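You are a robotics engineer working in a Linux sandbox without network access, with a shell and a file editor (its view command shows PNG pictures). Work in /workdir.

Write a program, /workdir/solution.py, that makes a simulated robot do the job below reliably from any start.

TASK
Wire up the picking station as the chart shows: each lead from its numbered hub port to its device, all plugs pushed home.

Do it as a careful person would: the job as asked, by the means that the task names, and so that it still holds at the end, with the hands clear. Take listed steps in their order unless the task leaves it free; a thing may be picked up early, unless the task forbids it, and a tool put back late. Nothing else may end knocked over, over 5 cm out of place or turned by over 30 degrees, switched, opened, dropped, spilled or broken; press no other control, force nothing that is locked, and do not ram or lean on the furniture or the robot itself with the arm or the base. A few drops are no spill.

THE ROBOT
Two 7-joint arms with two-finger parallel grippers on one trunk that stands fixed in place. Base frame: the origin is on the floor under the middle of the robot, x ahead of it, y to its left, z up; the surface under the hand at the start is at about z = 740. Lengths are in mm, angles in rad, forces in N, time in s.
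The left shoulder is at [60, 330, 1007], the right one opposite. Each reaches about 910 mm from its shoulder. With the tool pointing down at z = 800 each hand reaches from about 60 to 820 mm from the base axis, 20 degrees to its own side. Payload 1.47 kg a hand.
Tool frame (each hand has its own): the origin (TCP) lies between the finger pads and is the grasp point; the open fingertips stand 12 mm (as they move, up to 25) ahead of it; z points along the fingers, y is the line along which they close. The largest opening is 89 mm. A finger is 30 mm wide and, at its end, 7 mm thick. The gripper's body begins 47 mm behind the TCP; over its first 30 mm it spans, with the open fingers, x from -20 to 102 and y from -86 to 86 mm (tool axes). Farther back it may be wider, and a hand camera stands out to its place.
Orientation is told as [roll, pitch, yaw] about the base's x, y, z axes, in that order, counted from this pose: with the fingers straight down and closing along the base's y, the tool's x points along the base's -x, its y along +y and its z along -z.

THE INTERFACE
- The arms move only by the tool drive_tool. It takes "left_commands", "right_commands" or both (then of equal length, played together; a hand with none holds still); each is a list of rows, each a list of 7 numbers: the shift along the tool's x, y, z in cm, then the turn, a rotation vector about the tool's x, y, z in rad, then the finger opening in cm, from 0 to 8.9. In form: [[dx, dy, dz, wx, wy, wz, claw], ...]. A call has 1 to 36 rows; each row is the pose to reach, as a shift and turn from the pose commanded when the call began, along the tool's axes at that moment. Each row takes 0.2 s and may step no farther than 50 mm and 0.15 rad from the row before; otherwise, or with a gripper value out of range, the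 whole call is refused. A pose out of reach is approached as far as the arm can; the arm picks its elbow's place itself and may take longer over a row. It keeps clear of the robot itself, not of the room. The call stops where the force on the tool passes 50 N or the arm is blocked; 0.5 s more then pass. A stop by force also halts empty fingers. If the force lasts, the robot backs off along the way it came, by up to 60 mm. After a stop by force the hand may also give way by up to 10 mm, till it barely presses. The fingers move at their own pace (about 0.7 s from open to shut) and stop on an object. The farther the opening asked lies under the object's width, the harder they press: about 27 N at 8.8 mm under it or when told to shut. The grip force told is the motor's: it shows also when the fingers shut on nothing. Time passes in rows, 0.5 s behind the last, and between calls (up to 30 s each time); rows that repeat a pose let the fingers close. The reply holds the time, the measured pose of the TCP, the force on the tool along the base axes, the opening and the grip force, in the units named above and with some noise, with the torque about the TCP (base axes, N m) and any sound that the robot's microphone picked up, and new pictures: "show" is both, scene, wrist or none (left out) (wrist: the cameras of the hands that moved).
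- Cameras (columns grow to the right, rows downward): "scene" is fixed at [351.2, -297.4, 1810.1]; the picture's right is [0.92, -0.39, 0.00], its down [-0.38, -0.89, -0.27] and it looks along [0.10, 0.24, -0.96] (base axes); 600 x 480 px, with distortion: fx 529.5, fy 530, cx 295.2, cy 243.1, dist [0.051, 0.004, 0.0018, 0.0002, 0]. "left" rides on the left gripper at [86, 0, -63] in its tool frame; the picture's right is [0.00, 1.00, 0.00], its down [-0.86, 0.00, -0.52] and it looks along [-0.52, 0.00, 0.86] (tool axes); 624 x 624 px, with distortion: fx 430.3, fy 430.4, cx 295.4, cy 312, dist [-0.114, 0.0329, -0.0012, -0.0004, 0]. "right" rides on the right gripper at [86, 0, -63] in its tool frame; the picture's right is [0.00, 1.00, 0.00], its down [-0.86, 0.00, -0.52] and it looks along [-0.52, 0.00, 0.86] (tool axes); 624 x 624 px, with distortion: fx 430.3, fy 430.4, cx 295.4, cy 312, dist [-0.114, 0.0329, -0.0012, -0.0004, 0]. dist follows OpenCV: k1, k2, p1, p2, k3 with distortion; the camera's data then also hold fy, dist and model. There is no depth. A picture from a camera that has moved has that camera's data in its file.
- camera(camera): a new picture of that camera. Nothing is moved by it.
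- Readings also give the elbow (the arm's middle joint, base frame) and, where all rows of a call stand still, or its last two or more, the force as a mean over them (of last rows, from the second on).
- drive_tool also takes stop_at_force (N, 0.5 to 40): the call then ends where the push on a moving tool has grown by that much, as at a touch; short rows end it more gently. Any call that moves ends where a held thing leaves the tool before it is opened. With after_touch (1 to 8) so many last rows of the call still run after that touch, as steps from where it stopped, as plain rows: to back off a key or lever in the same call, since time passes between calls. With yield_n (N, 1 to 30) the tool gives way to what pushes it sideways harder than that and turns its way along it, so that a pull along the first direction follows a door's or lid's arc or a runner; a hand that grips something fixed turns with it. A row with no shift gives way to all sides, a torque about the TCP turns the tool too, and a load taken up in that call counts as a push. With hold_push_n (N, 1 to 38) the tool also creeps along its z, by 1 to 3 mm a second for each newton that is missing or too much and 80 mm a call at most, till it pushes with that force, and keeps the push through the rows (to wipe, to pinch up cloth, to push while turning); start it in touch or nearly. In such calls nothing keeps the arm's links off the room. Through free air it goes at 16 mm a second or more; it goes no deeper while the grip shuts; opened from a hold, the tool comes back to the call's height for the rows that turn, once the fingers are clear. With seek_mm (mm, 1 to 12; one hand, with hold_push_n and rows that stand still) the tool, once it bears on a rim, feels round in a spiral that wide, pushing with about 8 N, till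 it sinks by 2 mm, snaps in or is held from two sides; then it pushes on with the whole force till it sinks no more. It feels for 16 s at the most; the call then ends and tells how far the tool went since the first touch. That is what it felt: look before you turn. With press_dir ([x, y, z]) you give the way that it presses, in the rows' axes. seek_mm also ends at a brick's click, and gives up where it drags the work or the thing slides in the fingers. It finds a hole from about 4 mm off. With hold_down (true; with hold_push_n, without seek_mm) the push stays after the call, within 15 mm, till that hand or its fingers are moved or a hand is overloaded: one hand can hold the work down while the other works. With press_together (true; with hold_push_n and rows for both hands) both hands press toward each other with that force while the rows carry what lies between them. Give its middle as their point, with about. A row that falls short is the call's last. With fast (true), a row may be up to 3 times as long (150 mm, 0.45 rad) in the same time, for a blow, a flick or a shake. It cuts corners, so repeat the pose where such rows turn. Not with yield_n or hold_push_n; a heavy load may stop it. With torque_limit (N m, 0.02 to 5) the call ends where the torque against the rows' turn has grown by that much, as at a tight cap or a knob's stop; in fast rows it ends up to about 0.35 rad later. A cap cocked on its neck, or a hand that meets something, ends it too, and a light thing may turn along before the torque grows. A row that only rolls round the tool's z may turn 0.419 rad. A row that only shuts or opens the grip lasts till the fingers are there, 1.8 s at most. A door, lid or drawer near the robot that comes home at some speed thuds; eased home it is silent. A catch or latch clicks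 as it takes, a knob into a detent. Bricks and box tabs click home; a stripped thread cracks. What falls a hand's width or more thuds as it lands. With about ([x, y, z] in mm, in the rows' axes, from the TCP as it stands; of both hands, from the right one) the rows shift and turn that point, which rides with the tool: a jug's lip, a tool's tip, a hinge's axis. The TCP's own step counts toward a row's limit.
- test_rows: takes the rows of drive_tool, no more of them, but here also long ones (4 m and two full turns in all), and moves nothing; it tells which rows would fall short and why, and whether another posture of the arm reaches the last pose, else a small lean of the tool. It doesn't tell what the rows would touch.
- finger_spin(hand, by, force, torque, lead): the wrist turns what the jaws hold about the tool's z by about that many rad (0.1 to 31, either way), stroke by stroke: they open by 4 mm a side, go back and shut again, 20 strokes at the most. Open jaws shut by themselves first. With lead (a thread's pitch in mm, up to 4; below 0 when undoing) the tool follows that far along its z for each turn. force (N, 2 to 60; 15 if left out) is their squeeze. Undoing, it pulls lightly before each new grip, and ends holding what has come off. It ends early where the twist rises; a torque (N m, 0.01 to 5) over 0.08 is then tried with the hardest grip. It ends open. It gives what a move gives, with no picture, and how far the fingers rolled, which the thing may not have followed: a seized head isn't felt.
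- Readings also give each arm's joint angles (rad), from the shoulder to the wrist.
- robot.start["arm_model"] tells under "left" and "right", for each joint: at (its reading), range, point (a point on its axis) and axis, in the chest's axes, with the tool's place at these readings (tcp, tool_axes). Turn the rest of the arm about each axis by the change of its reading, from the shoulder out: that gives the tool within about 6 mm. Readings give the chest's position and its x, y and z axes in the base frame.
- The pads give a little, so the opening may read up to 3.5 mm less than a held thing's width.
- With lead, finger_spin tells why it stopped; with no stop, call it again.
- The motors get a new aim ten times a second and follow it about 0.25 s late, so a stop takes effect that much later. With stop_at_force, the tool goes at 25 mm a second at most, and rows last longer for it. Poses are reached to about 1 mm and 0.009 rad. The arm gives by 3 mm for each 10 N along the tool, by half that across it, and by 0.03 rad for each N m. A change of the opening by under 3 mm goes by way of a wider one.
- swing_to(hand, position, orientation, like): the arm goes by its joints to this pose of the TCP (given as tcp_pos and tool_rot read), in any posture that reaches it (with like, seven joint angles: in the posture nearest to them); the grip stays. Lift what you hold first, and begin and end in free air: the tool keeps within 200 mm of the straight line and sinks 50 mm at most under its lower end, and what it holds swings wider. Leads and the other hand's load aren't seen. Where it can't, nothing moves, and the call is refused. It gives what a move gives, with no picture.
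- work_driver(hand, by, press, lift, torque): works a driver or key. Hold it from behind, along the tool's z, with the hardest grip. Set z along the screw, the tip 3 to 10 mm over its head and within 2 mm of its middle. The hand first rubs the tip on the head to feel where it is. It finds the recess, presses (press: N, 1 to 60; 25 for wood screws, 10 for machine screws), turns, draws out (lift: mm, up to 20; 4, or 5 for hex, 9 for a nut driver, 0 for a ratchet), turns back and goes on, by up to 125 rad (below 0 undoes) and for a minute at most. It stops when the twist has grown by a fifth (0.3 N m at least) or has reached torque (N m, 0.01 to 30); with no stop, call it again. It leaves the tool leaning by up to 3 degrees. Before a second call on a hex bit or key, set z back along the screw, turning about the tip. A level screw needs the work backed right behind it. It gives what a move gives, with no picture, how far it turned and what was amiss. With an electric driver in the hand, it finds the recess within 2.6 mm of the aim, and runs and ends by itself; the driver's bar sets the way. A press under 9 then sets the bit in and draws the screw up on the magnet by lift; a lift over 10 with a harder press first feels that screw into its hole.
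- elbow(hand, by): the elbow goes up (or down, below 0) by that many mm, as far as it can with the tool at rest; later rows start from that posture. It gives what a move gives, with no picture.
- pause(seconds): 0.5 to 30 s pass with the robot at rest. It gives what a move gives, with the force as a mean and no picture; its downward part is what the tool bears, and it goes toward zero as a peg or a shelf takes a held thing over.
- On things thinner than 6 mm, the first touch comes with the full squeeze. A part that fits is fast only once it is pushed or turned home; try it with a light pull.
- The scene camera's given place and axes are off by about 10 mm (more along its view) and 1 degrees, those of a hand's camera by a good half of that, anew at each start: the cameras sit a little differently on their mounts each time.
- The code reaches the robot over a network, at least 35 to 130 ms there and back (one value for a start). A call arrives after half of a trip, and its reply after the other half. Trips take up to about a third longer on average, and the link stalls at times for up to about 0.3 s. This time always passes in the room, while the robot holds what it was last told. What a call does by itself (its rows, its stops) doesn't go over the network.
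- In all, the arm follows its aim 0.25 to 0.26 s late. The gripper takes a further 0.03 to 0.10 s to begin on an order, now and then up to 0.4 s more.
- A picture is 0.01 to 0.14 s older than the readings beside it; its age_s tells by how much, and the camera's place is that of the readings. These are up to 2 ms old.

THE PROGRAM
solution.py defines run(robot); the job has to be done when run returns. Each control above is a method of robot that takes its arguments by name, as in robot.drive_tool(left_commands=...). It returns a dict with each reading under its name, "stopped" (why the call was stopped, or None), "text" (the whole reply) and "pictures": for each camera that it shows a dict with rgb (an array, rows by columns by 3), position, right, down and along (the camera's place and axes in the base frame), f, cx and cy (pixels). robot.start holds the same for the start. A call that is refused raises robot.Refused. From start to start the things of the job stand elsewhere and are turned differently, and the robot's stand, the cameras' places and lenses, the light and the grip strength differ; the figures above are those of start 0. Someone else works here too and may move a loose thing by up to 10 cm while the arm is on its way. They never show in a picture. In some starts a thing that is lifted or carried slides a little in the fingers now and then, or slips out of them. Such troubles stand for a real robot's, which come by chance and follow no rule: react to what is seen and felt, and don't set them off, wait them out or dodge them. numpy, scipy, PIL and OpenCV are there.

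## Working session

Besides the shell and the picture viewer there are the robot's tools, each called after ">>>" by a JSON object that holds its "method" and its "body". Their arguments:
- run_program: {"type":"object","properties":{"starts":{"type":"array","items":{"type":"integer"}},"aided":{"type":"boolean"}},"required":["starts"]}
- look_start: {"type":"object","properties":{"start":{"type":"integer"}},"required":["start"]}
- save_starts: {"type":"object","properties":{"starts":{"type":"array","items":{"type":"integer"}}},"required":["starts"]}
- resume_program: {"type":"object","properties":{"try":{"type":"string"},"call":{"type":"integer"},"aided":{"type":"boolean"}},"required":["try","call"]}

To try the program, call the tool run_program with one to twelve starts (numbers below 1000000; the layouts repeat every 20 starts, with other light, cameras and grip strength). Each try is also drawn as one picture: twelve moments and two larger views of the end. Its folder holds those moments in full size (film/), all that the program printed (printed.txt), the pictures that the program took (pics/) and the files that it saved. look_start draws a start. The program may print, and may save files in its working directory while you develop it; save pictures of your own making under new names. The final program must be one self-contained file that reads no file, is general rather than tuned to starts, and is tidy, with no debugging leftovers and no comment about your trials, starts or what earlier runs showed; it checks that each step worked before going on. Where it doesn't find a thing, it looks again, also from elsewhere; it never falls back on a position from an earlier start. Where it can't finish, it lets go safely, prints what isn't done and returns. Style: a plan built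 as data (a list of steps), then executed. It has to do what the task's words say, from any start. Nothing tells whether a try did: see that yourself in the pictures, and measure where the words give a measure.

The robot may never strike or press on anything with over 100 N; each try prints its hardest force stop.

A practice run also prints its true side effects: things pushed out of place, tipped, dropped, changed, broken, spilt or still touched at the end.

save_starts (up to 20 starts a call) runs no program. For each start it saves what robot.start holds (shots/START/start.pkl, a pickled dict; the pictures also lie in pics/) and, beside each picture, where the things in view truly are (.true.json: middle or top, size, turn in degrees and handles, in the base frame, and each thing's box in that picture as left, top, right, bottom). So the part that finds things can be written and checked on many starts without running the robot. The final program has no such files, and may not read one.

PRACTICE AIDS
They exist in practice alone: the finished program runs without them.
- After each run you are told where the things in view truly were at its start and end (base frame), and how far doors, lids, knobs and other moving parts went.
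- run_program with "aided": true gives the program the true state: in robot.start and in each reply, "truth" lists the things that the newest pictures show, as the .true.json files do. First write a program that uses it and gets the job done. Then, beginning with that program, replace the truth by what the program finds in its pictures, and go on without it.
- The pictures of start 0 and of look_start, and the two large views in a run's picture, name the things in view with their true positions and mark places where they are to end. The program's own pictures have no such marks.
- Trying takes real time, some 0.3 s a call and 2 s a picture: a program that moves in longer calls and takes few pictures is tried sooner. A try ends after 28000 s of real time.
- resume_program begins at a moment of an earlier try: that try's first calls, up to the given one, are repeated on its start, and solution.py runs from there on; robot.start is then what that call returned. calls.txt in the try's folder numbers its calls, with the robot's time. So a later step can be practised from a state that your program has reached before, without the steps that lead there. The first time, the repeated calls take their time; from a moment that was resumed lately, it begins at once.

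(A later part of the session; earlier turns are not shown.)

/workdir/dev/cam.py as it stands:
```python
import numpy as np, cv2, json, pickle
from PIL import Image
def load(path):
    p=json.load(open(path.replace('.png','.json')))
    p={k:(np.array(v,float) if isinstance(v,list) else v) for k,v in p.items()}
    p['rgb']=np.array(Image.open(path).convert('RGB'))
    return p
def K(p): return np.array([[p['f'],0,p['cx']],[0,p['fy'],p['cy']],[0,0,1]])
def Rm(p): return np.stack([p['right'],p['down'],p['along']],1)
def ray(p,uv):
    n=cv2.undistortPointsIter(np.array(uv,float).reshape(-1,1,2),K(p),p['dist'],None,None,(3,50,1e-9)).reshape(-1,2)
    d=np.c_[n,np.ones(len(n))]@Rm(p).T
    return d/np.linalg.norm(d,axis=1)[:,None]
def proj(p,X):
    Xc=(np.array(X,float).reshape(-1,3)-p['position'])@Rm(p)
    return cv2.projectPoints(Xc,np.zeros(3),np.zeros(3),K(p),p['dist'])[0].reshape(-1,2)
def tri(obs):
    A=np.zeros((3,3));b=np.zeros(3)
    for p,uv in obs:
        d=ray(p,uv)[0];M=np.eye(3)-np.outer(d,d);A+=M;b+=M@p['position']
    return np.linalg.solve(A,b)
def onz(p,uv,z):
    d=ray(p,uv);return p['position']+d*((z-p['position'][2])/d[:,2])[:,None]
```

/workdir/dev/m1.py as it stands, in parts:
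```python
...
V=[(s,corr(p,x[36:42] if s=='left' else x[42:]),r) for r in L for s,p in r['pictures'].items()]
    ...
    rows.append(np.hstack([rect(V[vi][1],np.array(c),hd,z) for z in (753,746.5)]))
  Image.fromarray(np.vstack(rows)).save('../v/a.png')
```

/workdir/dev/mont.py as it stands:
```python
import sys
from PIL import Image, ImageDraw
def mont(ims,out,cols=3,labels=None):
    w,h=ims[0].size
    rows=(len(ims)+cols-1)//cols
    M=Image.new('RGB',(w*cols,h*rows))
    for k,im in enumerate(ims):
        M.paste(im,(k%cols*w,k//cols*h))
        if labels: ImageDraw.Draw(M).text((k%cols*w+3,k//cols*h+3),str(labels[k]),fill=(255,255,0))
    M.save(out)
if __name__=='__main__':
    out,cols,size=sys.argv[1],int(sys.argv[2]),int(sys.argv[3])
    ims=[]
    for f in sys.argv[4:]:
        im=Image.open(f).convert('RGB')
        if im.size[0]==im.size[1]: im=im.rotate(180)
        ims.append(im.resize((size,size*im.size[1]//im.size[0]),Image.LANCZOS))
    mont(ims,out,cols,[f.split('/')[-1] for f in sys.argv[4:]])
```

View /workdir/v/a.png

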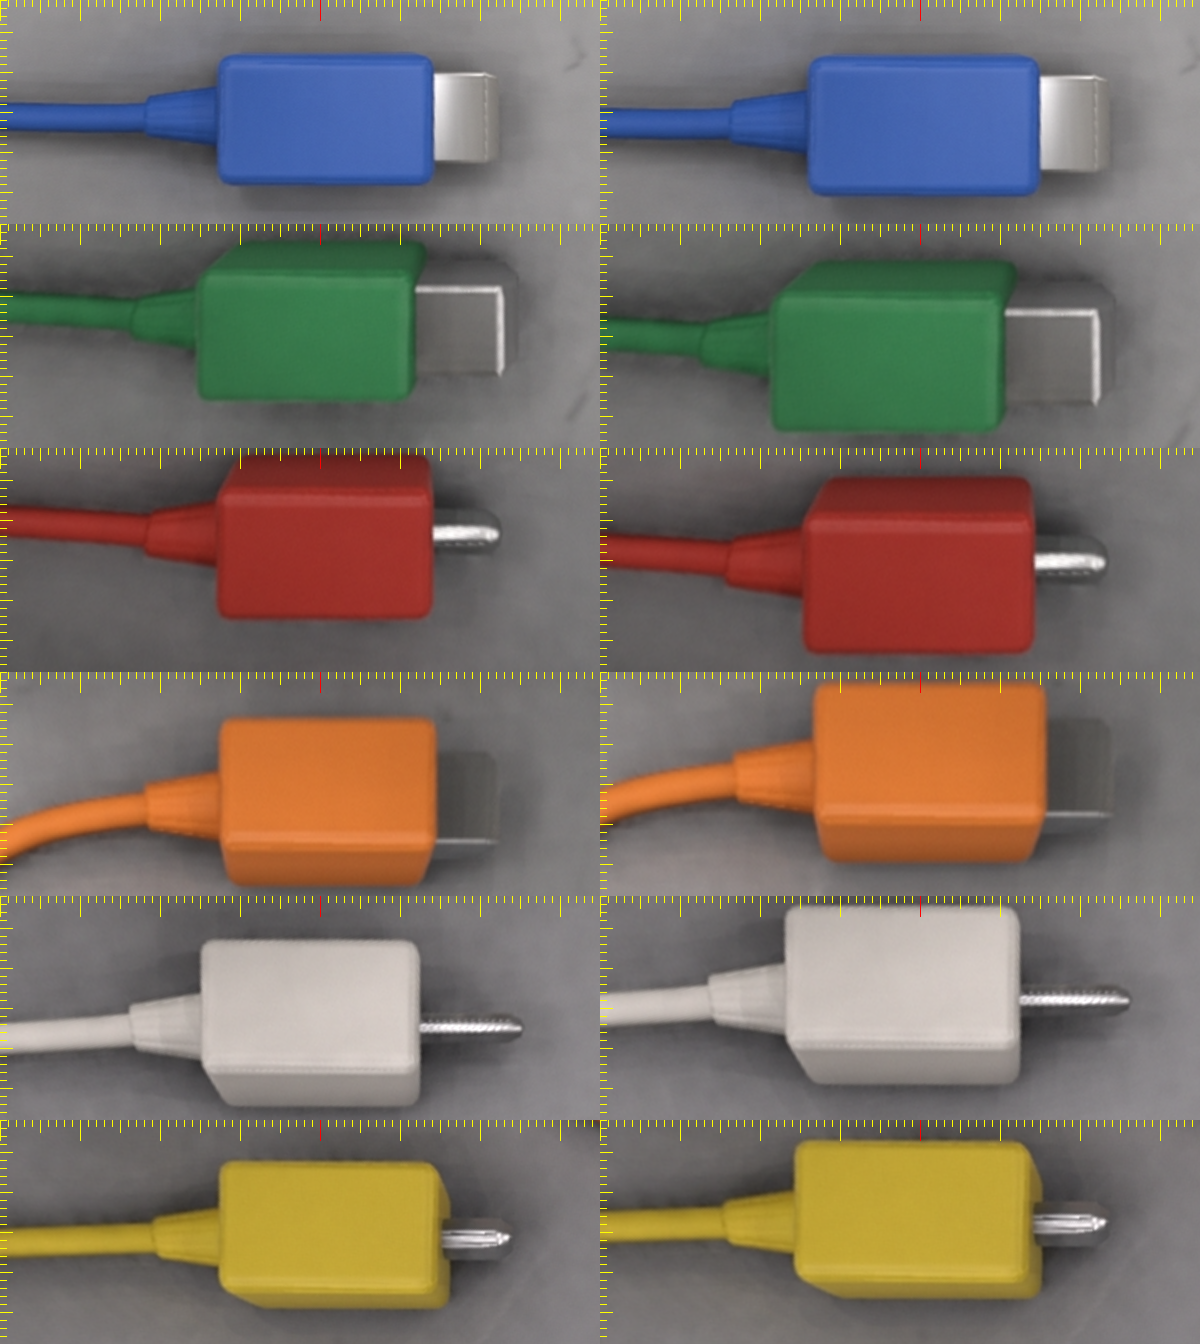

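```bash
cd /workdir; cat > dev/base.py <<'E'
import numpy as np, cv2, pickle, time
from scipy.spatial.transform import Rotation as Rot
R0=np.diag([-1.,1.,-1.])
def rot(roll=0,pitch=0,yaw=0): return Rot.from_euler('xyz',[roll,pitch,yaw]).as_matrix()@R0
def wrap(a): return (a+np.pi)%(2*np.pi)-np.pi
LOG=[]
class Arm:
    def __init__(s,robot,side):
        s.r=robot;s.side=side;s.sg=1 if side=='left' else -1;s.read(robot.start);s.claw=min(s.width,89)
    def read(s,rep):
        s.rep=rep
        s.p=np.array(rep[s.side+'_tcp_pos']);s.e=np.array(rep[s.side+'_tool_rot']);s.R=rot(*s.e);s.width=rep[s.side+'_width'];s.force=np.array(rep.get(s.side+'_mean force',rep[s.side+'_force']))
        s.e[2]=s.sg*(wrap(s.sg*s.e[2]-2.3)+2.3)
    def rows(s,rows,show='none',**kw):
        rep=s.r.drive_tool(**{s.side+'_commands':[[float(x) for x in r] for r in rows]},show=show,**kw)
        s.read(rep);LOG.append(rep)
        if rep['stopped']: print('STOP',rep['stopped'])
        if 'reach' in rep['text']: print([l for l in rep['text'].split('\n') if 'reach' in l])
        return rep
    def go(s,p=None,yaw=None,pitch=0,roll=0,claw=None,step=40,hold=0,show='none',**kw):
        p=s.p if p is None else np.array(p,float);e=np.array([roll,pitch,s.e[2] if yaw is None else yaw])
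        if abs(e[2]-s.e[2])>2.8:
            s.go((p+s.p)/2,(e[2]+s.e[2])/2,pitch,roll,claw,step)
        s.claw=s.claw if claw is None else claw
        d=s.R.T@(p-s.p);e0=s.e.copy()
        n=int(max(1,np.ceil(np.linalg.norm(d)/step),np.ceil(np.linalg.norm(e-e0)/0.14)))
        rows=[[*(d*k/n/10),*Rot.from_matrix(s.R.T@rot(*(e0+(e-e0)*k/n))).as_rotvec(),s.claw/10] for k in list(range(1,n+1))+[n]*hold]
        return s.rows(rows,show,**kw)
    def by(s,d,claw=None,step=40,hold=0,show='none',**kw):
        s.claw=s.claw if claw is None else claw
        d=s.R.T@np.array(d,float);n=int(max(1,np.ceil(np.linalg.norm(d)/step)))
        return s.rows([[*(d*k/n/10),0,0,0,s.claw/10] for k in list(range(1,n+1))+[n]*hold],show,**kw)
    def say(s,t):
        r=s.rep;print(t,s.p,np.round(s.e,3),'F',s.force,'T',r[s.side+'_wrist_torque'],'w',s.width,r[s.side+'_grasp_force'],{k:v for k,v in r.items() if 'sound' in k or 'hear' in k or 'seek' in k})
def dump(): pickle.dump(LOG,open('log.pkl','wb'))
E
cat dev/base.py > solution.py; cat >> solution.py <<'E'
def plug(rep,name,near):
    c=[t for t in rep['truth'] if t['name']==name] if isinstance(rep['truth'],list) else [t for t in rep['truth']['things'] if t['name']==name]
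    print(c)
    t=min(c,key=lambda t:np.hypot(t['centre'][0]-near[0],t['centre'][1]-near[1]))
    return np.array(t['centre'][:2]),np.radians(t['yaw']+90)
def u(a): return np.array([np.cos(a),np.sin(a)])
def run(robot):
    L=Arm(robot,'left');A=Arm(robot,'right')
    L.go([300,350,1050])
    for near,stage,sock in [((552,-24),(560,-110),(645.5,-118.4,784.5)),((508,-29),(540,-230),(645.7,-254.5,784.5))]:
        r=A.go([near[0]-40,near[1]-40,900],0,show='wrist')
        c,h=plug(r,'orange plug',near)
        h=wrap(h)
        A.go([*c,830],h-np.pi,claw=34)
        A.go([*c,790],show='both',hold=1)
        A.go([*c,767.5],hold=1)
        A.by([0,0,0],claw=0,show='wrist');A.say('grip')
        A.by([0,0,30],show='wrist')
        A.go([*stage,797],-np.pi,show='both');A.say('carry')
        A.go([*stage,768])
        A.by([0,0,0],claw=34)
        A.by([0,0,50],show='wrist')
        r=A.go([*stage,820],0,show='both')
        c,h=plug(r,'orange plug',stage);h=wrap(h)
        c=c-4.5*u(h)
        A.go([*c,790],h,show='wrist',hold=1)
        A.go([*c,767.5],hold=1)
        A.by([0,0,0],claw=0,show='wrist');A.say('grip');z=A.p[2]-746.5
        A.by([0,0,38],show='wrist')
        t=[sock[0]-19-9-8,sock[1],sock[2]+z]
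        A.go(t,0,hold=1);A.go(t,0,hold=2,show='both');A.say('pre')
        for k in range(12):
            r=A.by([2,0,0],hold=2);A.say('in')
            if abs(A.force[0])>18: break
        print(r['text'])
        A.by([0,0,0],show='both')
        for k in range(5):
            r=A.by([-1,0,0],hold=2);A.say('out')
            if A.force[0]>3: break
        A.by([2,0,0],hold=2);A.say('in')
        A.by([0,0,0],claw=30,show='wrist');A.say('open')
        A.by([0,0,50],show='both')
    dump()
E
```

```text
(no output)
```

>>> {"method": "run_program", "body": {"starts": [0], "aided": true}}

```text
start 0: the program ran to its end; ended at 106 s after 79 calls; force stops 0; side effects: none; picture: runs/004_start0/film.png
truly, at the start (base frame, mm): blue lead middle [386.0, 320.0, 742.0]; blue plug middle [417.0, 203.0, 746.0], turned -154.0 degrees; blue plug middle [457.0, 222.0, 746.0], turned -154.0 degrees; red lead middle [604.0, 245.0, 742.0]; red plug middle [571.0, 129.0, 746.0], turned 175.0 degrees; red plug middle [614.0, 125.0, 746.0], turned 175.0 degrees; green lead middle [483.0, 78.0, 742.0]; green plug middle [397.0, -10.0, 746.0], turned 146.0 degrees; green plug middle [434.0, -34.0, 746.0], turned 146.0 degrees; orange lead middle [530.0, -129.0, 742.0]; orange plug middle [508.0, -29.0, 746.0], turned 7.0 degrees; orange plug middle [552.0, -24.0, 746.0], turned 7.0 degrees; white lead middle [416.0, -407.0, 742.0]; white plug middle [377.0, -290.0, 746.0], turned 8.0 degrees; white plug middle [421.0, -284.0, 746.0], turned 8.0 degrees; yellow lead middle [584.0, -311.0, 742.0]
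truly, at the end (base frame, mm): blue lead middle [386.0, 320.0, 742.0]; blue plug middle [417.0, 203.0, 746.0], turned -154.0 degrees; blue plug middle [457.0, 222.0, 746.0], turned -154.0 degrees; red lead middle [604.0, 245.0, 742.0]; red plug middle [571.0, 129.0, 746.0], turned 175.0 degrees; red plug middle [614.0, 125.0, 746.0], turned 175.0 degrees; green lead middle [483.0, 78.0, 742.0]; green plug middle [397.0, -10.0, 746.0], turned 146.0 degrees; green plug middle [434.0, -34.0, 746.0], turned 146.0 degrees; orange lead middle [552.0, -191.0, 769.0]; orange plug middle [630.0, -255.0, 785.0], turned -90.0 degrees; orange plug middle [631.0, -119.0, 785.0], turned -90.0 degrees; white lead middle [416.0, -407.0, 742.0]; yellow lead middle [579.0, -315.0, 742.0]; yellow plug middle [487.0, -235.0, 746.0], turned 43.0 degrees; yellow plug middle [508.0, -225.0, 746.0], turned 52.0 degrees

in [ 619.3 -254.1  811.3] [0.001 0.004 0.003] F [-0.09  0.04 -0.35] T [0.0, 0.01, 0.02] w 16.7 27.0 {}
in [ 621.4 -253.8  812.1] [-0.003 -0.004  0.004] F [-0.46 -0.12  0.9 ] T [0.0, -0.01, -0.02] w 16.7 27.0 {}
in [ 622.5 -254.3  812. ] [-0.003 -0.002  0.004] F [-2.47  0.15  2.93] T [0.0, -0.01, -0.04] w 16.7 27.2 {}
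in [ 623.4 -254.5  812.3] [-0.005  0.002  0.004] F [-4.81 -0.32  4.03] T [0.0, 0.02, 0.0] w 16.7 26.9 {}
in [ 624.7 -254.7  812.4] [-0.005  0.003  0.002] F [-6.19 -1.14  4.63] T [-0.04, 0.03, -0.05] w 16.7 27.0 {}
in [ 625.7 -254.9  812.5] [-0.005  0.005  0.004] F [-9.14 -0.78  6.27] T [-0.03, 0.1, -0.03] w 16.7 27.2 {}
in [ 628.4 -254.9  812.3] [-0.005  0.005  0.002] F [-8.14 -1.12  5.88] T [-0.04, 0.06, 0.03] w 16.7 26.9 {}
in [ 629.9 -254.7  812.1] [-0.005  0.005  0.002] F [-8.45 -0.89  5.64] T [-0.01, 0.12, -0.03] w 16.7 26.7 {'heard': 'snap'}
time_s: 95.6
left_tcp_pos: [300.0, 349.0, 1049.5]
left_tool_rot: [0.0, 0.0, 0.0]
left_force: [0.5, 0.3, -1.1]
left_mean force: [-0.23, -0.03, -0.06]
left_wrist_torque: [0.0, -0.01, -0.03]
left_width: 88.9
left_grasp_force: 0.0
left_joint angles: [0.791, -1.021, -0.506, 2.445, -0.428, 1.649, -2.667]
left_elbow: [-82.7, 506.7, 1201.2]
right_tcp_pos: [629.9, -254.7, 812.1]
right_tool_rot: [-0.005, 0.005, 0.002]
right_force: [-7.8, -1.4, 5.4]
right_mean force: [-8.45, -0.89, 5.64]
right_wrist_torque: [-0.01, 0.12, -0.03]
right_width: 16.7
right_grasp_force: 26.7
right_joint angles: [0.237, 0.539, -0.12, 1.77, 0.077, 0.843, -3.061]
right_elbow: [252.6, -288.8, 1231.3]
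right joints allow a turn about the tool's z of: [6.283, -0.524]
chest position: [-0.4, -0.0, 1007.0]
chest axes: [[1.0, 0.0, 0.0003], [0.0, 1.0, 0.0], [-0.0003, 0.0, 1.0]]
heard: snap
out [ 629.8 -254.8  812.1] [-0.005  0.003  0.004] F [-6.1  -0.47  4.9 ] T [0.01, 0.05, 0.02] w 16.7 26.6 {}
out [ 629.8 -254.7  812. ] [-0.005  0.     0.004] F [-3.75 -0.56  4.18] T [-0.01, 0.04, -0.01] w 16.7 26.8 {}
out [ 629.7 -254.7  812. ] [-0.005 -0.002  0.002] F [-1.41 -0.72  3.25] T [0.01, -0.02, -0.03] w 16.7 27.4 {}
out [ 629.6 -254.7  811.9] [-0.007 -0.005  0.002] F [ 0.7  -1.49  2.43] T [-0.07, -0.07, -0.05] w 16.7 26.7 {}
out [ 629.5 -254.7  811.9] [-0.005 -0.009  0.002] F [ 3.33 -1.94  0.59] T [-0.07, -0.1, -0.03] w 16.7 27.2 {}
in [ 629.7 -254.7  812. ] [-0.007 -0.003  0.002] F [-0.79 -2.23  3.73] T [-0.04, -0.07, -0.04] w 16.7 26.6 {}
open [ 629.5 -254.6  811.8] [-0.007 -0.003  0.002] F [ 0.38 -0.16  0.12] T [-0.03, 0.03, -0.02] w 30.0 0.2 {}
```

```bash
cd /workdir; cd runs/004_start0; grep -v "^left\|^right\|^chest\|^time" printed.txt | cut -c1-260; cd pics;  ls *.png | tr '\n' ' '; G=($(ls *_right.png)); python3 ../../../dev/mont.py /workdir/v/a.png 4 468 ${G[@]:3:12}
```

```text
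[{'name': 'orange plug', 'centre': [508.0, -29.0, 746.0], 'size': [17.0, 13.0, 47.0], 'yaw': 7.0, 'tilt': 90, 'foot_top_z': [740.0, 753.0]}, {'name': 'orange plug', 'centre': [552.0, -24.0, 746.0], 'size': [17.0, 13.0, 47.0], 'yaw': 7.0, 'tilt': 90, 'foot_top_
grip [552.5 -23.6 768.1] [ 0.    -0.004 -1.449] F [-0.32 -0.17  0.69] T [-0.04, -0.02, -0.02] w 17.3 26.5 {}
carry [ 560.7 -109.9  797. ] [ 0.000e+00 -2.000e-03 -3.143e+00] F [-0.1  0.3  0.4] T [0.0, -0.02, 0.01] w 17.3 27.4 {}
[{'name': 'orange plug', 'centre': [505.0, -30.0, 746.0], 'size': [17.0, 13.0, 47.0], 'yaw': -34.0, 'tilt': 90, 'foot_top_z': [740.0, 753.0]}, {'name': 'orange plug', 'centre': [561.0, -110.0, 746.0], 'size': [17.0, 13.0, 47.0], 'yaw': -86.0, 'tilt': 90, 'foot
grip [ 556.8 -109.5  767.8] [0.    0.002 0.07 ] F [0.06 0.05 0.49] T [0.01, -0.02, 0.02] w 17.2 26.4 {}
pre [ 609.6 -118.2  806.3] [-0.002  0.002 -0.002] F [ 0.12 -0.38  0.  ] T [0.0, -0.02, -0.02] w 17.2 26.9 {}
in [ 611.  -118.5  805.6] [-0.002  0.002 -0.002] F [ 0.13  0.02 -0.35] T [0.04, 0.0, 0.0] w 17.2 27.0 {}
in [ 613.4 -117.8  806.1] [-0.002  0.002 -0.002] F [ 0.1  -0.03 -0.29] T [-0.01, -0.01, 0.0] w 17.2 27.1 {}
in [ 614.8 -118.3  805.9] [-0.002  0.002 -0.002] F [-0.11  0.02 -0.24] T [0.03, 0.01, -0.03] w 17.2 27.0 {}
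in [ 617.1 -118.3  806.2] [-0.002  0.002 -0.002] F [-0.04 -0.15  0.  ] T [0.0, -0.03, -0.04] w 17.2 26.8 {}
in [ 618.2 -118.   806.2] [-0.002  0.003 -0.002] F [-2.24 -0.04  1.39] T [-0.01, -0.01, 0.03] w 17.2 26.9 {}
in [ 619.9 -118.4  806. ] [-0.003  0.003 -0.003] F [-5.08 -0.95  3.14] T [0.0, 0.0, 0.0] w 16.6 26.8 {}
in [ 621.1 -118.9  806.1] [ 0.    -0.002  0.004] F [-6.65 -2.    3.83] T [-0.02, 0.02, -0.04] w 16.6 26.8 {}
in [ 621.4 -118.9  806.2] [-0.002  0.002  0.003] F [-8.53 -2.63  3.43] T [-0.06, 0.07, -0.04] w 16.6 26.7 {}
in [ 624.  -118.8  806. ] [-0.002  0.002  0.003] F [-9.08 -2.51  3.92] T [-0.06, 0.09, -0.04] w 16.6 26.8 {}
in [ 626.5 -118.9  806. ] [-0.002  0.     0.003] F [-9.35 -2.07  5.51] T [-0.03, 0.06, -0.02] w 16.6 26.7 {'heard': 'snap'}
in [ 626.6 -118.8  806.1] [-0.003  0.005  0.004] F [-15.54  -3.79   7.91] T [-0.11, 0.11, -0.13] w 16.6 27.1 {}
in [ 626.7 -118.8  806.2] [-0.002  0.009  0.002] F [-17.88  -3.71   8.8 ] T [-0.08, 0.14, -0.07] w 16.6 27.3 {}
out [ 626.7 -118.8  806.1] [-0.002  0.007  0.002] F [-16.24  -4.35   8.12] T [-0.07, 0.1, -0.04] w 16.6 27.5 {}
out [ 626.6 -118.8  806. ] [-0.002  0.003  0.002] F [-13.21  -3.16   6.7 ] T [-0.09, 0.07, -0.08] w 16.6 26.5 {}
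out [ 626.6 -118.8  806. ] [0.    0.003 0.002] F [-12.69  -3.06   6.75] T [-0.07, 0.09, -0.05] w 16.6 27.3 {}
out [ 626.6 -118.8  806. ] [0.    0.001 0.002] F [-10.15  -2.49   5.9 ] T [-0.06, 0.01, -0.03] w 16.6 26.9 {}
out [ 626.6 -118.9  806. ] [0.    0.    0.002] F [-5.67 -1.28  2.88] T [-0.03, 0.04, -0.02] w 16.6 26.9 {}
in [ 626.6 -118.8  806. ] [0.    0.004 0.002] F [-9.11 -2.22  4.7 ] T [-0.07, 0.03, -0.04] w 16.6 26.5 {}
open [ 626.6 -118.9  806. ] [0.    0.002 0.002] F [-0.45 -0.06  0.1 ] T [-0.01, 0.02, -0.02] w 29.6 0.2 {}
[{'name': 'orange plug', 'centre': [506.0, -30.0, 746.0], 'size': [17.0, 13.0, 47.0], 'yaw': -30.0, 'tilt': 90, 'foot_top_z': [740.0, 753.0]}, {'name': 'orange plug', 'centre': [631.0, -119.0, 785.0], 'size': [17.0, 13.0, 47.0], 'yaw': -90.0, 'tilt': 90, 'foot
grip [506.5 -30.1 767.3] [-0.003  0.    -2.094] F [ 0.13 -0.04  0.01] T [0.01, -0.01, 0.02] w 17.1 27.0 {}
carry [ 541.4 -230.   797.4] [-3.00e-03 -2.00e-03 -3.14e+00] F [-0.6 -0.4 -0.7] T [-0.02, 0.0, 0.0] w 17.1 26.8 {}
[{'name': 'orange plug', 'centre': [547.0, -229.0, 748.0], 'size': [17.0, 13.0, 47.0], 'yaw': -120.0, 'tilt': 86, 'foot_top_z': [739.0, 756.0]}, {'name': 'orange plug', 'centre': [631.0, -119.0, 785.0], 'size': [17.0, 13.0, 47.0], 'yaw': -90.0, 'tilt': 90, 'fo
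grip [ 546.8 -227.9  773.3] [ 0.003 -0.017 -0.526] F [ 0.79 -3.56 11.28] T [-0.23, -0.13, -0.01] w 17.2 27.3 {}
pre [ 609.5 -253.7  811.9] [0.001 0.004 0.005] F [-0.13 -0.07 -0.28] T [0.01, -0.01, 0.01] w 16.7 27.2 {}
in [ 611.  -254.6  811.5] [0.001 0.004 0.003] F [-0.11  0.02  0.16] T [0.01, 0.02, 0.01] w 16.7 27.3 {}
in [ 613.  -254.1  811.6] [0.001 0.004 0.003] F [ 0.11 -0.04  0.21] T [-0.01, -0.03, -0.01] w 16.7 27.3 {}
in [ 615.2 -254.9  811.5] [0.001 0.004 0.003] F [-0.36  0.14 -0.07] T [0.0, 0.0, -0.02] w 16.7 26.7 {}
in [ 617.1 -254.   810.7] [0.001 0.004 0.003] F [-0.17 -0.01  0.1 ] T [0.01, 0.02, 0.0] w 16.7 26.6 {}
in [ 619.3 -254.1  811.3] [0.001 0.004 0.003] F [-0.09  0.04 -0.35] T [0.0, 0.01, 0.02] w 16.7 27.0 {}
in [ 621.4 -253.8  812.1] [-0.003 -0.004  0.004] F [-0.46 -0.12  0.9 ] T [0.0, -0.01, -0.02] w 16.7 27.0 {}
in [ 622.5 -254.3  812. ] [-0.003 -0.002  0.004] F [-2.47  0.15  2.93] T [0.0, -0.01, -0.04] w 16.7 27.2 {}
in [ 623.4 -254.5  812.3] [-0.005  0.002  0.004] F [-4.81 -0.32  4.03] T [0.0, 0.02, 0.0] w 16.7 26.9 {}
in [ 624.7 -254.7  812.4] [-0.005  0.003  0.002] F [-6.19 -1.14  4.63] T [-0.04, 0.03, -0.05] w 16.7 27.0 {}
in [ 625.7 -254.9  812.5] [-0.005  0.005  0.004] F [-9.14 -0.78  6.27] T [-0.03, 0.1, -0.03] w 16.7 27.2 {}
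in [ 628.4 -254.9  812.3] [-0.005  0.005  0.002] F [-8.14 -1.12  5.88] T [-0.04, 0.06, 0.03] w 16.7 26.9 {}
in [ 629.9 -254.7  812.1] [-0.005  0.005  0.002] F [-8.45 -0.89  5.64] T [-0.01, 0.12, -0.03] w 16.7 26.7 {'heard': 'snap'}
heard: snap
out [ 629.8 -254.8  812.1] [-0.005  0.003  0.004] F [-6.1  -0.47  4.9 ] T [0.01, 0.05, 0.02] w 16.7 26.6 {}
out [ 629.8 -254.7  812. ] [-0.005  0.     0.004] F [-3.75 -0.56  4.18] T [-0.01, 0.04, -0.01] w 16.7 26.8 {}
out [ 629.7 -254.7  812. ] [-0.005 -0.002  0.002] F [-1.41 -0.72  3.25] T [0.01, -0.02, -0.03] w 16.7 27.4 {}
out [ 629.6 -254.7  811.9] [-0.007 -0.005  0.002] F [ 0.7  -1.49  2.43] T [-0.07, -0.07, -0.05] w 16.7 26.7 {}
out [ 629.5 -254.7  811.9] [-0.005 -0.009  0.002] F [ 3.33 -1.94  0.59] T [-0.07, -0.1, -0.03] w 16.7 27.2 {}
in [ 629.7 -254.7  812. ] [-0.007 -0.003  0.002] F [-0.79 -2.23  3.73] T [-0.04, -0.07, -0.04] w 16.7 26.6 {}
open [ 629.5 -254.6  811.8] [-0.007 -0.003  0.002] F [ 0.38 -0.16  0.12] T [-0.03, 0.03, -0.02] w 30.0 0.2 {}
000_left.png 000_right.png 000_scene.png 002_right.png 005_right.png 005_scene.png 007_right.png 008_right.png 009_right.png 009_scene.png 012_right.png 015_right.png 015_scene.png 016_right.png 018_right.png 019_right.png 021_right.png 021_scene.png 036_right.png 036_scene.png 044_right.png 045_right.png 045_scene.png 046_right.png 049_right.png 049_scene.png 051_right.png 052_right.png 053_right.png 053_scene.png 056_right.png 059_right.png 059_scene.png 060_right.png 062_right.png 063_right.png 066_right.png 066_scene.png 081_right.png 081_scene.png 089_right.png 090_right.png 090_scene.png 
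```

View /workdir/v/a.png

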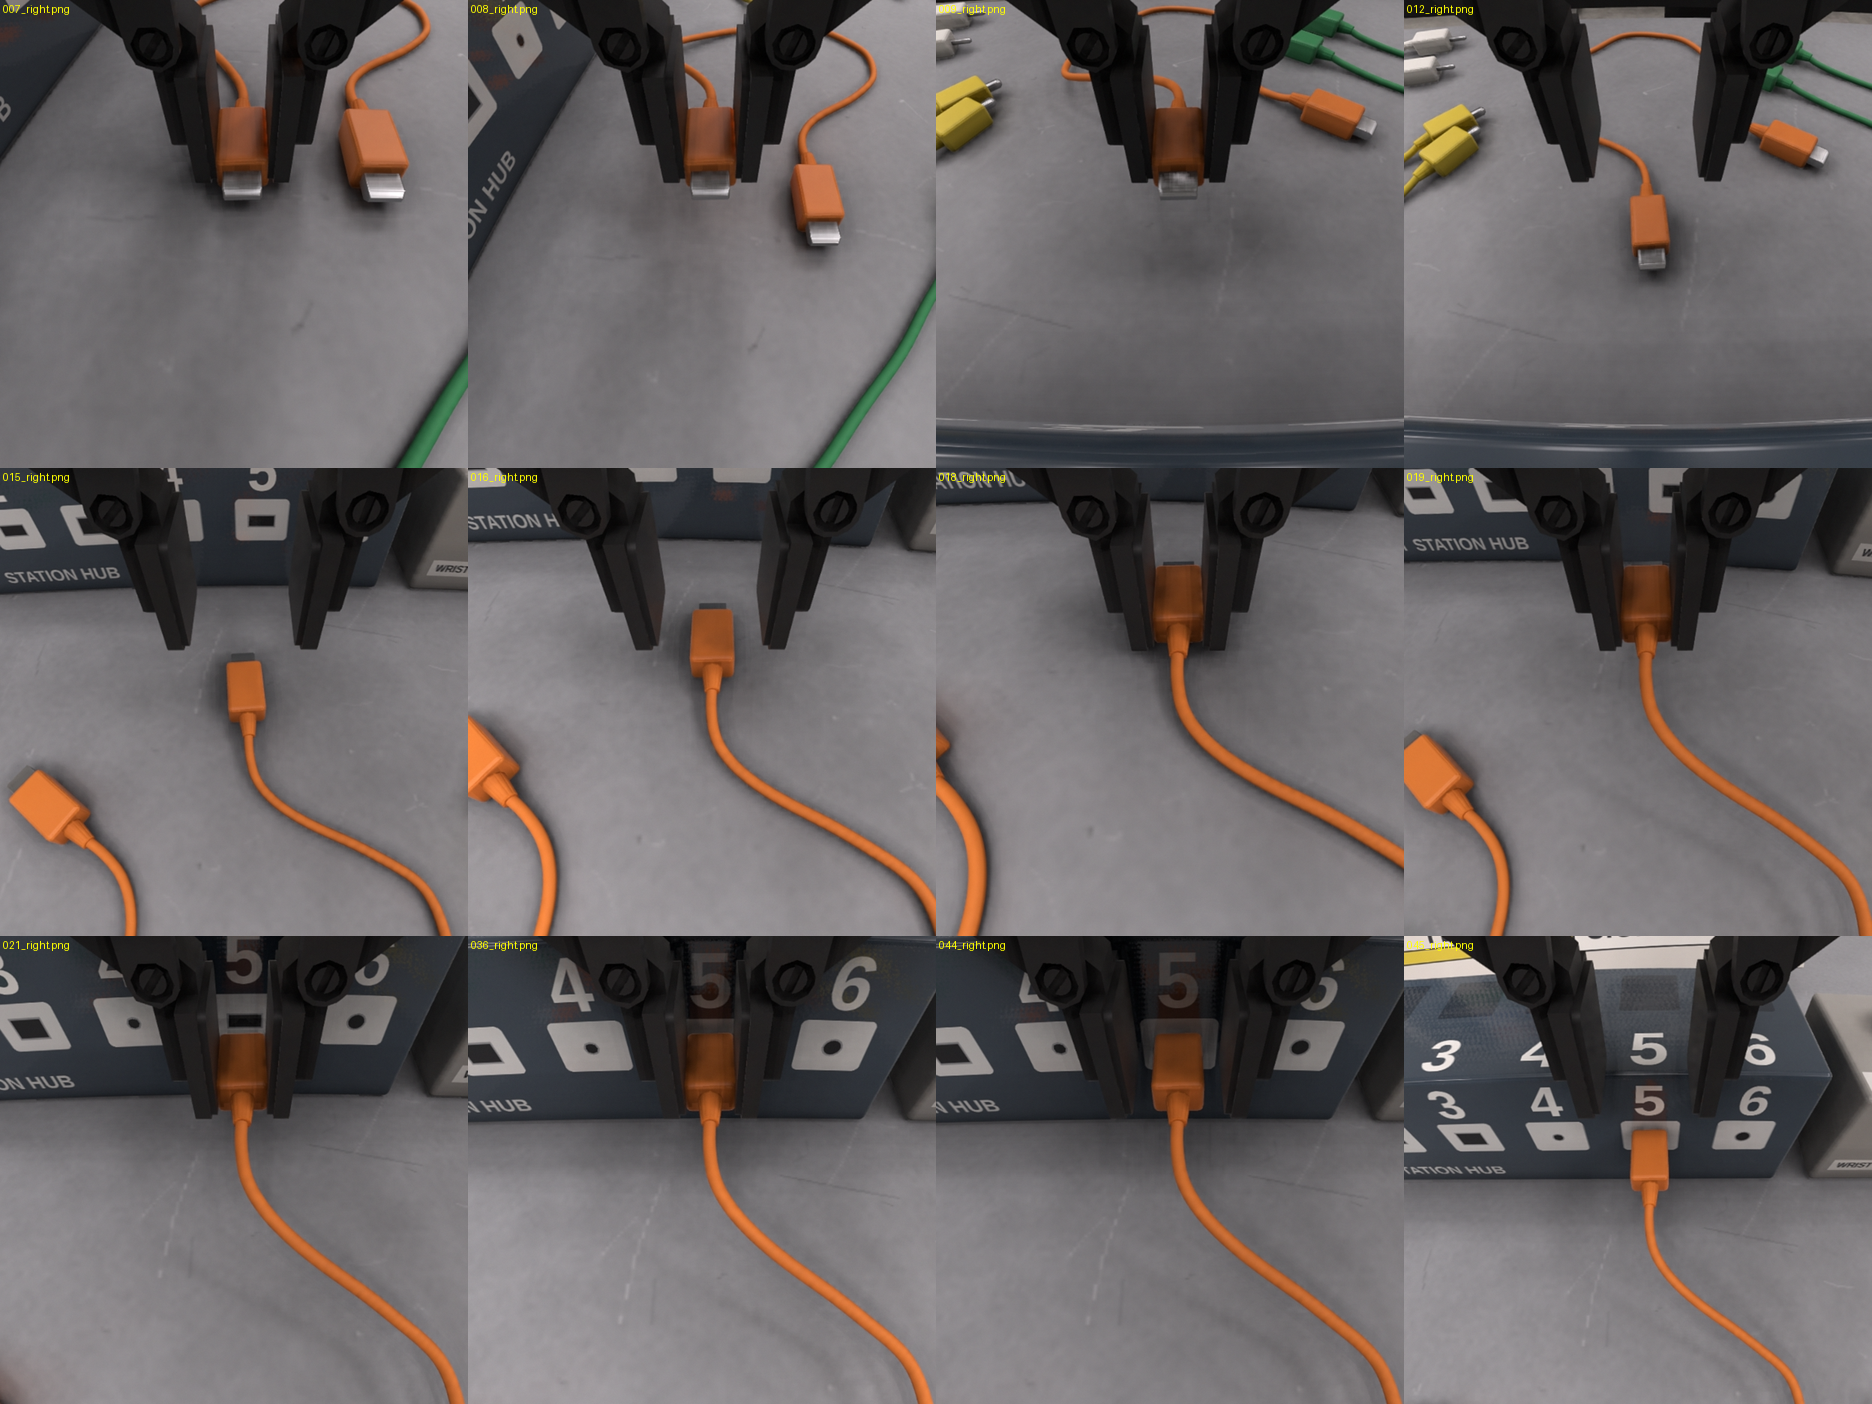

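View /workdir/runs/004_start0/film.png

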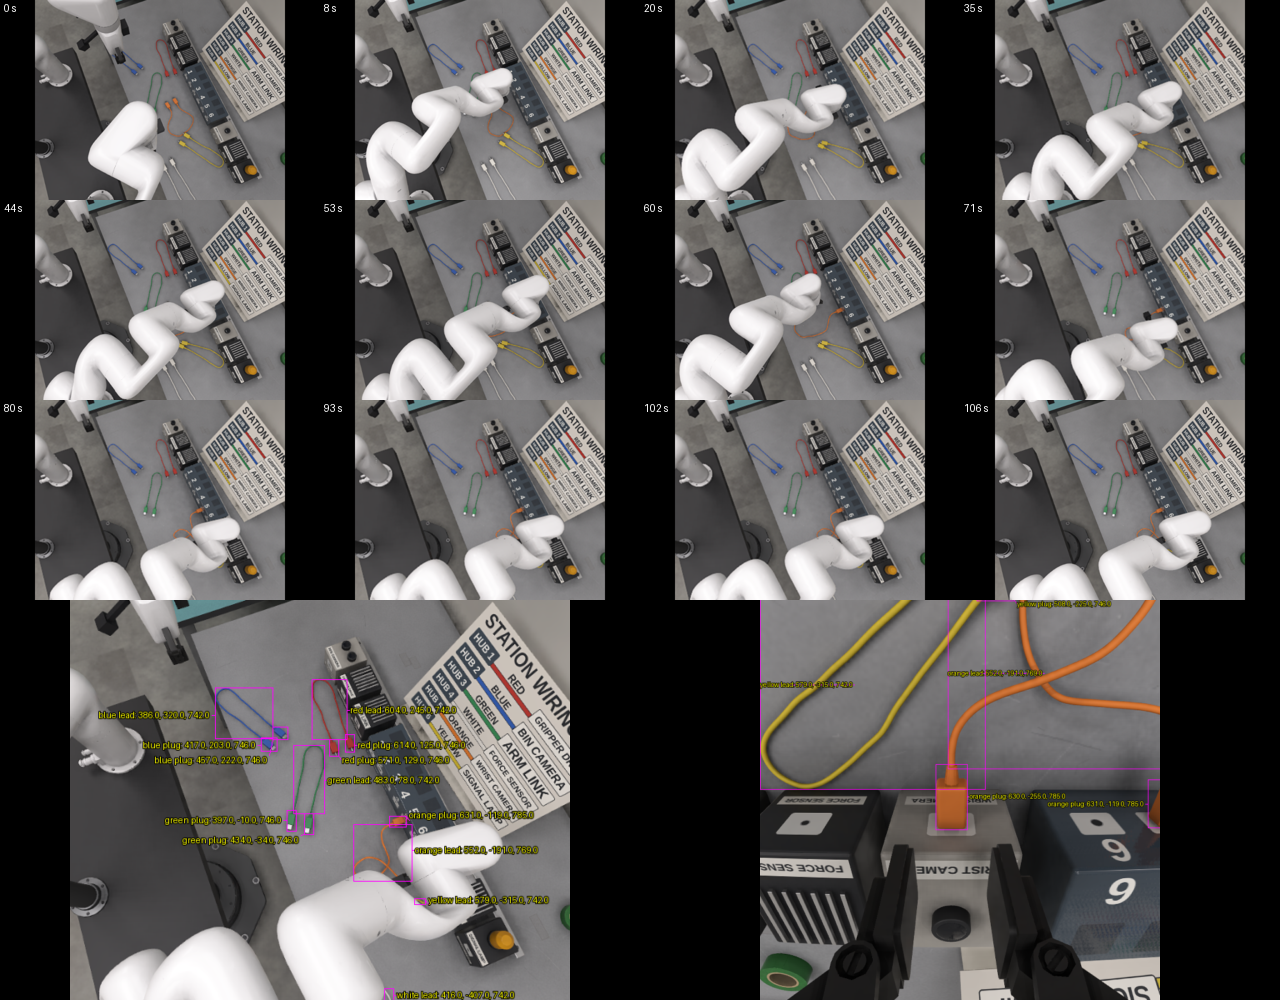

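```bash
cd /workdir/dev; cat > m2.py <<'E'
from m1 import *
def face(p,xf,y0,y1,S=2):
    Y,Z=np.meshgrid(np.arange(y0*S,y1*S,-1)/S,np.arange(900*S,730*S,-1)/S)
    X=np.c_[np.full(Y.size,xf),Y.ravel(),Z.ravel()]
    m=proj(p,X).reshape(*Y.shape,2).astype(np.float32)
    im=cv2.remap(p['rgb'],m,None,cv2.INTER_CUBIC)
    for z in range(740,900,10):
        cv2.line(im,(0,(900-z)*S),(im.shape[1] if z%20==0 and 0 else 14,(900-z)*S),(255,255,0),1)
        if z%20==0: cv2.putText(im,str(z),(16,(900-z)*S+4),0,0.35,(255,255,0))
    for y in range(y0//10*10,y1,-10):
        cv2.line(im,((y0-y)*S,0),((y0-y)*S,8),(255,255,0),1)
        if y%50==0: cv2.putText(im,str(y),((y0-y)*S-10,20),0,0.35,(255,255,0))
    return im
for i,v in enumerate(V): print(i,v[0],v[2][v[0]+'_tcp_pos'],end=';')
a=np.hstack([face(V[3][1],645.5,400,120),face(V[0][1],645.5,200,-200)])
b=np.hstack([face(V[29][1],645.5,-200,-480),face(V[29][1],645.5+40,-200,-600)])
Image.fromarray(np.vstack([a,b])).save('../v/a.png')
ims=[V[i][1]['rgb'][::-1,::-1][:312] for i in (29,30,26,0)]
Image.fromarray(np.vstack([np.hstack(ims[:2]),np.hstack(ims[2:])])).save('../v/b.png')
E
python3 m2.py
```

```text
0 left [469.0, -0.2, 899.2];1 left [520.3, 0.6, 839.1];2 left [519.5, 139.5, 839.8];3 left [520.1, 269.8, 840.4];4 left [539.5, 140.2, 849.2];5 left [569.6, 60.4, 859.5];6 left [570.4, 60.2, 859.9];7 left [540.7, 60.5, 859.3];8 left [540.7, 60.0, 859.7];9 left [560.9, 39.4, 899.7];10 left [500.7, 181.3, 785.8];11 left [499.6, 180.4, 784.4];12 left [499.6, 180.4, 784.4];13 left [499.9, 180.8, 784.1];14 left [500.4, 180.5, 784.9];15 left [500.4, 180.5, 784.9];16 left [499.9, 180.3, 784.8];17 left [499.9, 180.3, 784.8];18 left [483.3, 234.9, 784.6];19 left [434.0, 210.5, 784.9];20 left [425.6, -12.2, 785.3];21 left [372.0, -8.9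, 785.6];22 left [600.8, 132.2, 785.6];23 left [545.5, 126.9, 785.8];24 left [537.5, -25.7, 785.5];25 left [483.1, -32.2, 784.9];26 right [469.8, -119.5, 899.2];27 right [520.3, -120.1, 839.9];28 right [520.1, -260.8, 839.8];29 right [520.3, -390.6, 840.3];30 right [540.2, -260.6, 850.0];31 right [569.7, -181.4, 860.2];32 right [570.3, -180.9, 860.2];33 right [539.7, -180.8, 860.0];34 right [539.8, -181.0, 859.8];35 right [560.8, -160.4, 900.4];36 right [407.7, -295.2, 785.2];37 right [352.8, -287.5, 785.4];38 right [539.4, -231.3, 785.2];39 right [485.9, -221.1, 785.0];
```

View /workdir/v/a.png

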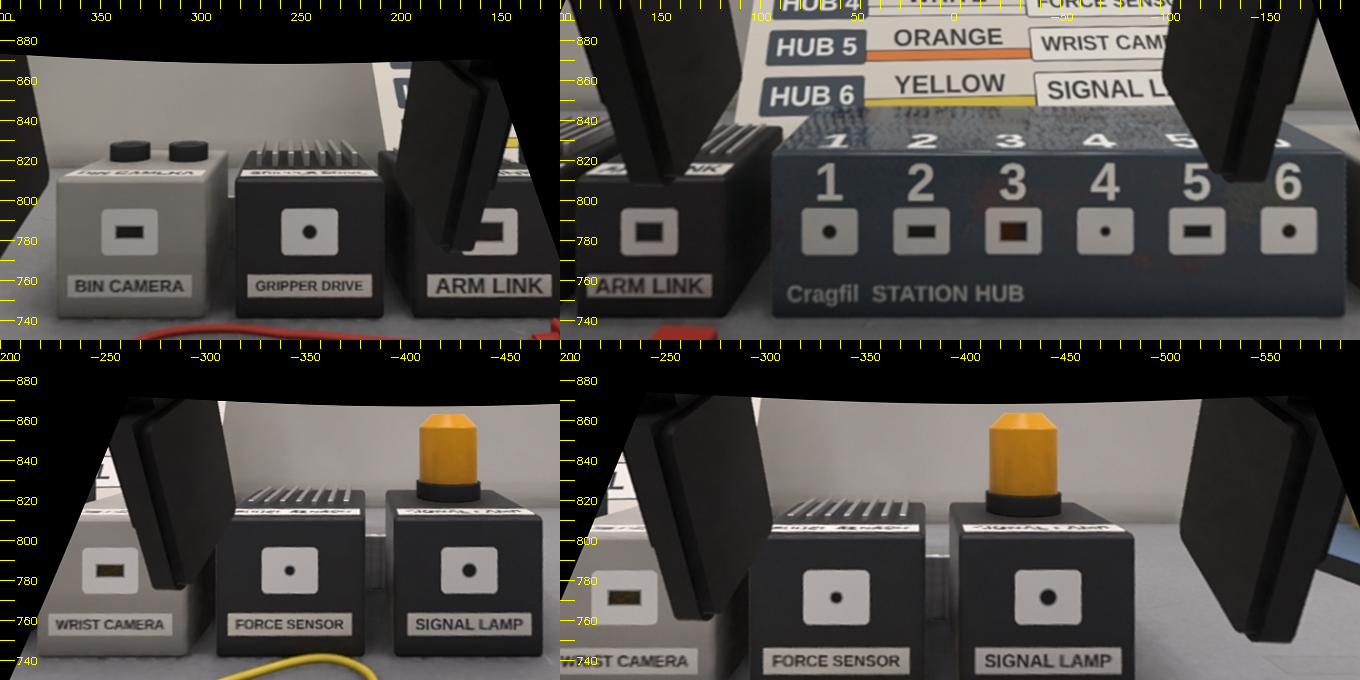

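View /workdir/v/b.png

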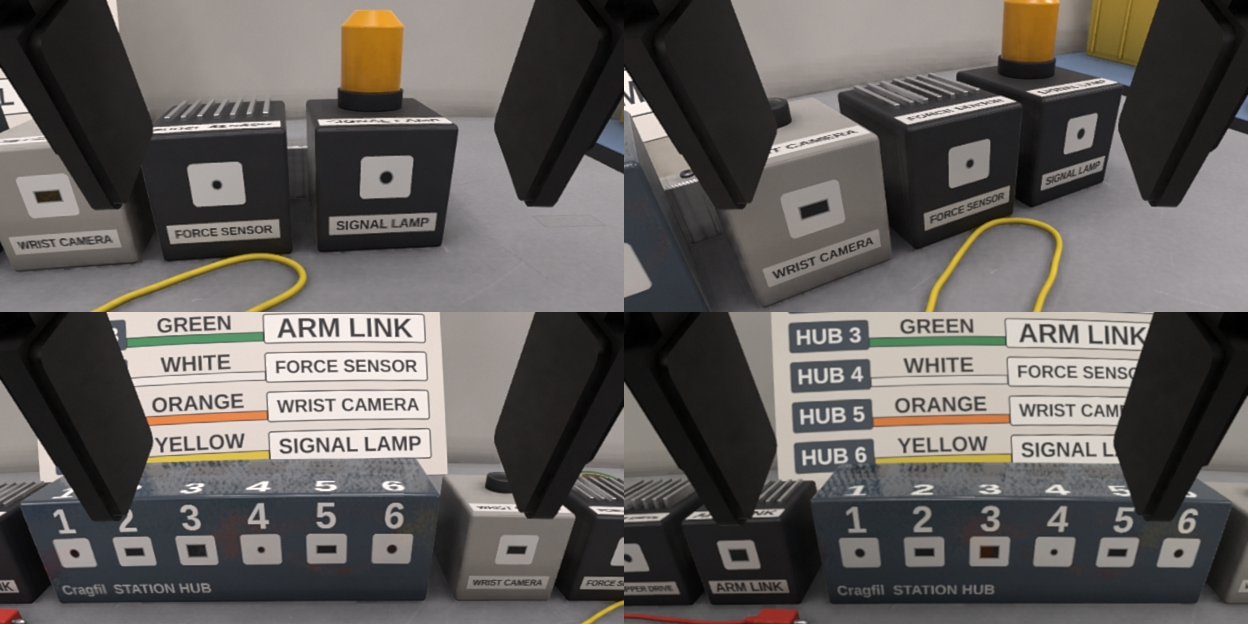

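```bash
cd /workdir/dev; cat > c1.py <<'E'
from cam import *
np.set_printoptions(precision=2,suppress=True,linewidth=200)
crops=[]
for i in range(20):
    S=pickle.load(open(f'../shots/{i}/start.pkl','rb'))
    line=f'{i} '
    for side in ('left','right'):
        p=S['pictures'][side];T=json.load(open(f'../shots/{i}/pics/000_{side}.true.json'))['things']
        rgb=p['rgb'].astype(float)
        uv=np.mgrid[150:330:4,100:520:4].reshape(2,-1)
        tab=np.median(rgb[uv[0],uv[1]],0)
        line+=f'\n   {side} tab {tab} '
        done=set()
        for t in T:
            if 'plug' in t['name'] and 'box' in t and t['name'] not in done:
                b=t['box'];x,y=(b[0]+b[2])//2,(b[1]+b[3])//2
                if not(30<x<594 and 30<y<594): continue
                c=np.median(rgb[y-2:y+3,x-2:x+3].reshape(-1,3),0)/tab;done.add(t['name'])
                line+=f"{t['name'][:2]}{c} "
                if 'white' in t['name']: crops.append(cv2.resize(p['rgb'][y-30:y+30,max(x-45,0):max(x-45,0)+90],(360,240),interpolation=cv2.INTER_NEAREST))
    if i%2==0: print(line)
import mont
mont.mont([Image.fromarray(c) for c in crops[:20]],'../v/a.png',5)
E
python3 c1.py
```

```text
0 
   left tab [143. 141. 141.] bl[0.46 0.7  1.23] re[1.32 0.45 0.38] gr[0.55 1.02 0.68] or[1.65 0.94 0.43] 
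   right tab [142. 138. 140.] re[1.27 0.41 0.35] gr[0.48 0.97 0.63] or[1.61 0.92 0.41] wh[1.58 1.55 1.49] 
2 
   left tab [131. 137. 136.] bl[0.51 0.74 1.26] re[1.33 0.45 0.38] gr[0.51 1.01 0.66] or[1.61 0.92 0.43] 
   right tab [124. 128. 127.] gr[0.55 1.01 0.68] or[1.57 0.88 0.39] wh[1.57 1.54 1.47] 
4 
   left tab [154. 149. 146.] bl[0.67 0.91 1.45] re[1.23 0.46 0.41] or[1.66 1.09 0.66] 
   right tab [139. 129. 120.] or[1.81 1.22 0.76] wh[1.74 1.74 1.74] 
6 
   left tab [95. 93. 90.] re[2.01 0.82 0.72] or[2.43 1.49 0.87] 
   right tab [111. 111. 107.] 
8 
   left tab [134. 130. 124.] bl[0.68 0.89 1.42] re[1.3  0.46 0.4 ] or[1.62 0.98 0.5 ] 
   right tab [160. 155. 147.] gr[0.62 1.08 0.75] wh[1.59 1.61 1.58] 
10 
   left tab [121. 119. 116.] bl[0.55 0.82 1.41] re[1.39 0.49 0.42] gr[0.61 1.16 0.78] or[1.74 1.   0.49] 
   right tab [111. 115. 114.] re[1.41 0.48 0.42] gr[0.61 1.13 0.76] or[1.71 0.97 0.45] wh[1.65 1.63 1.56] 
12 
   left tab [121. 119. 116.] re[1.45 0.53 0.46] or[1.83 1.1  0.59] 
   right tab [135. 127. 121.] gr[0.6  1.09 0.74] or[1.59 0.91 0.43] wh[1.7  1.68 1.62] 
14 
   left tab [105. 115. 120.] re[1.53 0.6  0.54] or[2.04 1.24 0.72] 
   right tab [107. 106. 103.] gr[0.63 1.16 0.79] or[1.76 1.   0.48] 
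16 
   left tab [126. 123. 117.] bl[0.76 0.99 1.55] re[1.33 0.52 0.45] gr[0.61 1.19 0.78] or[1.78 1.06 0.56] 
   right tab [133. 130. 123.] gr[0.61 1.12 0.76] or[1.67 0.97 0.47] wh[1.7  1.68 1.63] 
18 
   left tab [116. 109. 100.] bl[0.62 0.86 1.43] re[1.28 0.47 0.41] or[1.74 1.05 0.55] 
   right tab [140. 136. 129.] gr[0.59 1.1  0.74] wh[1.69 1.68 1.62] 
```

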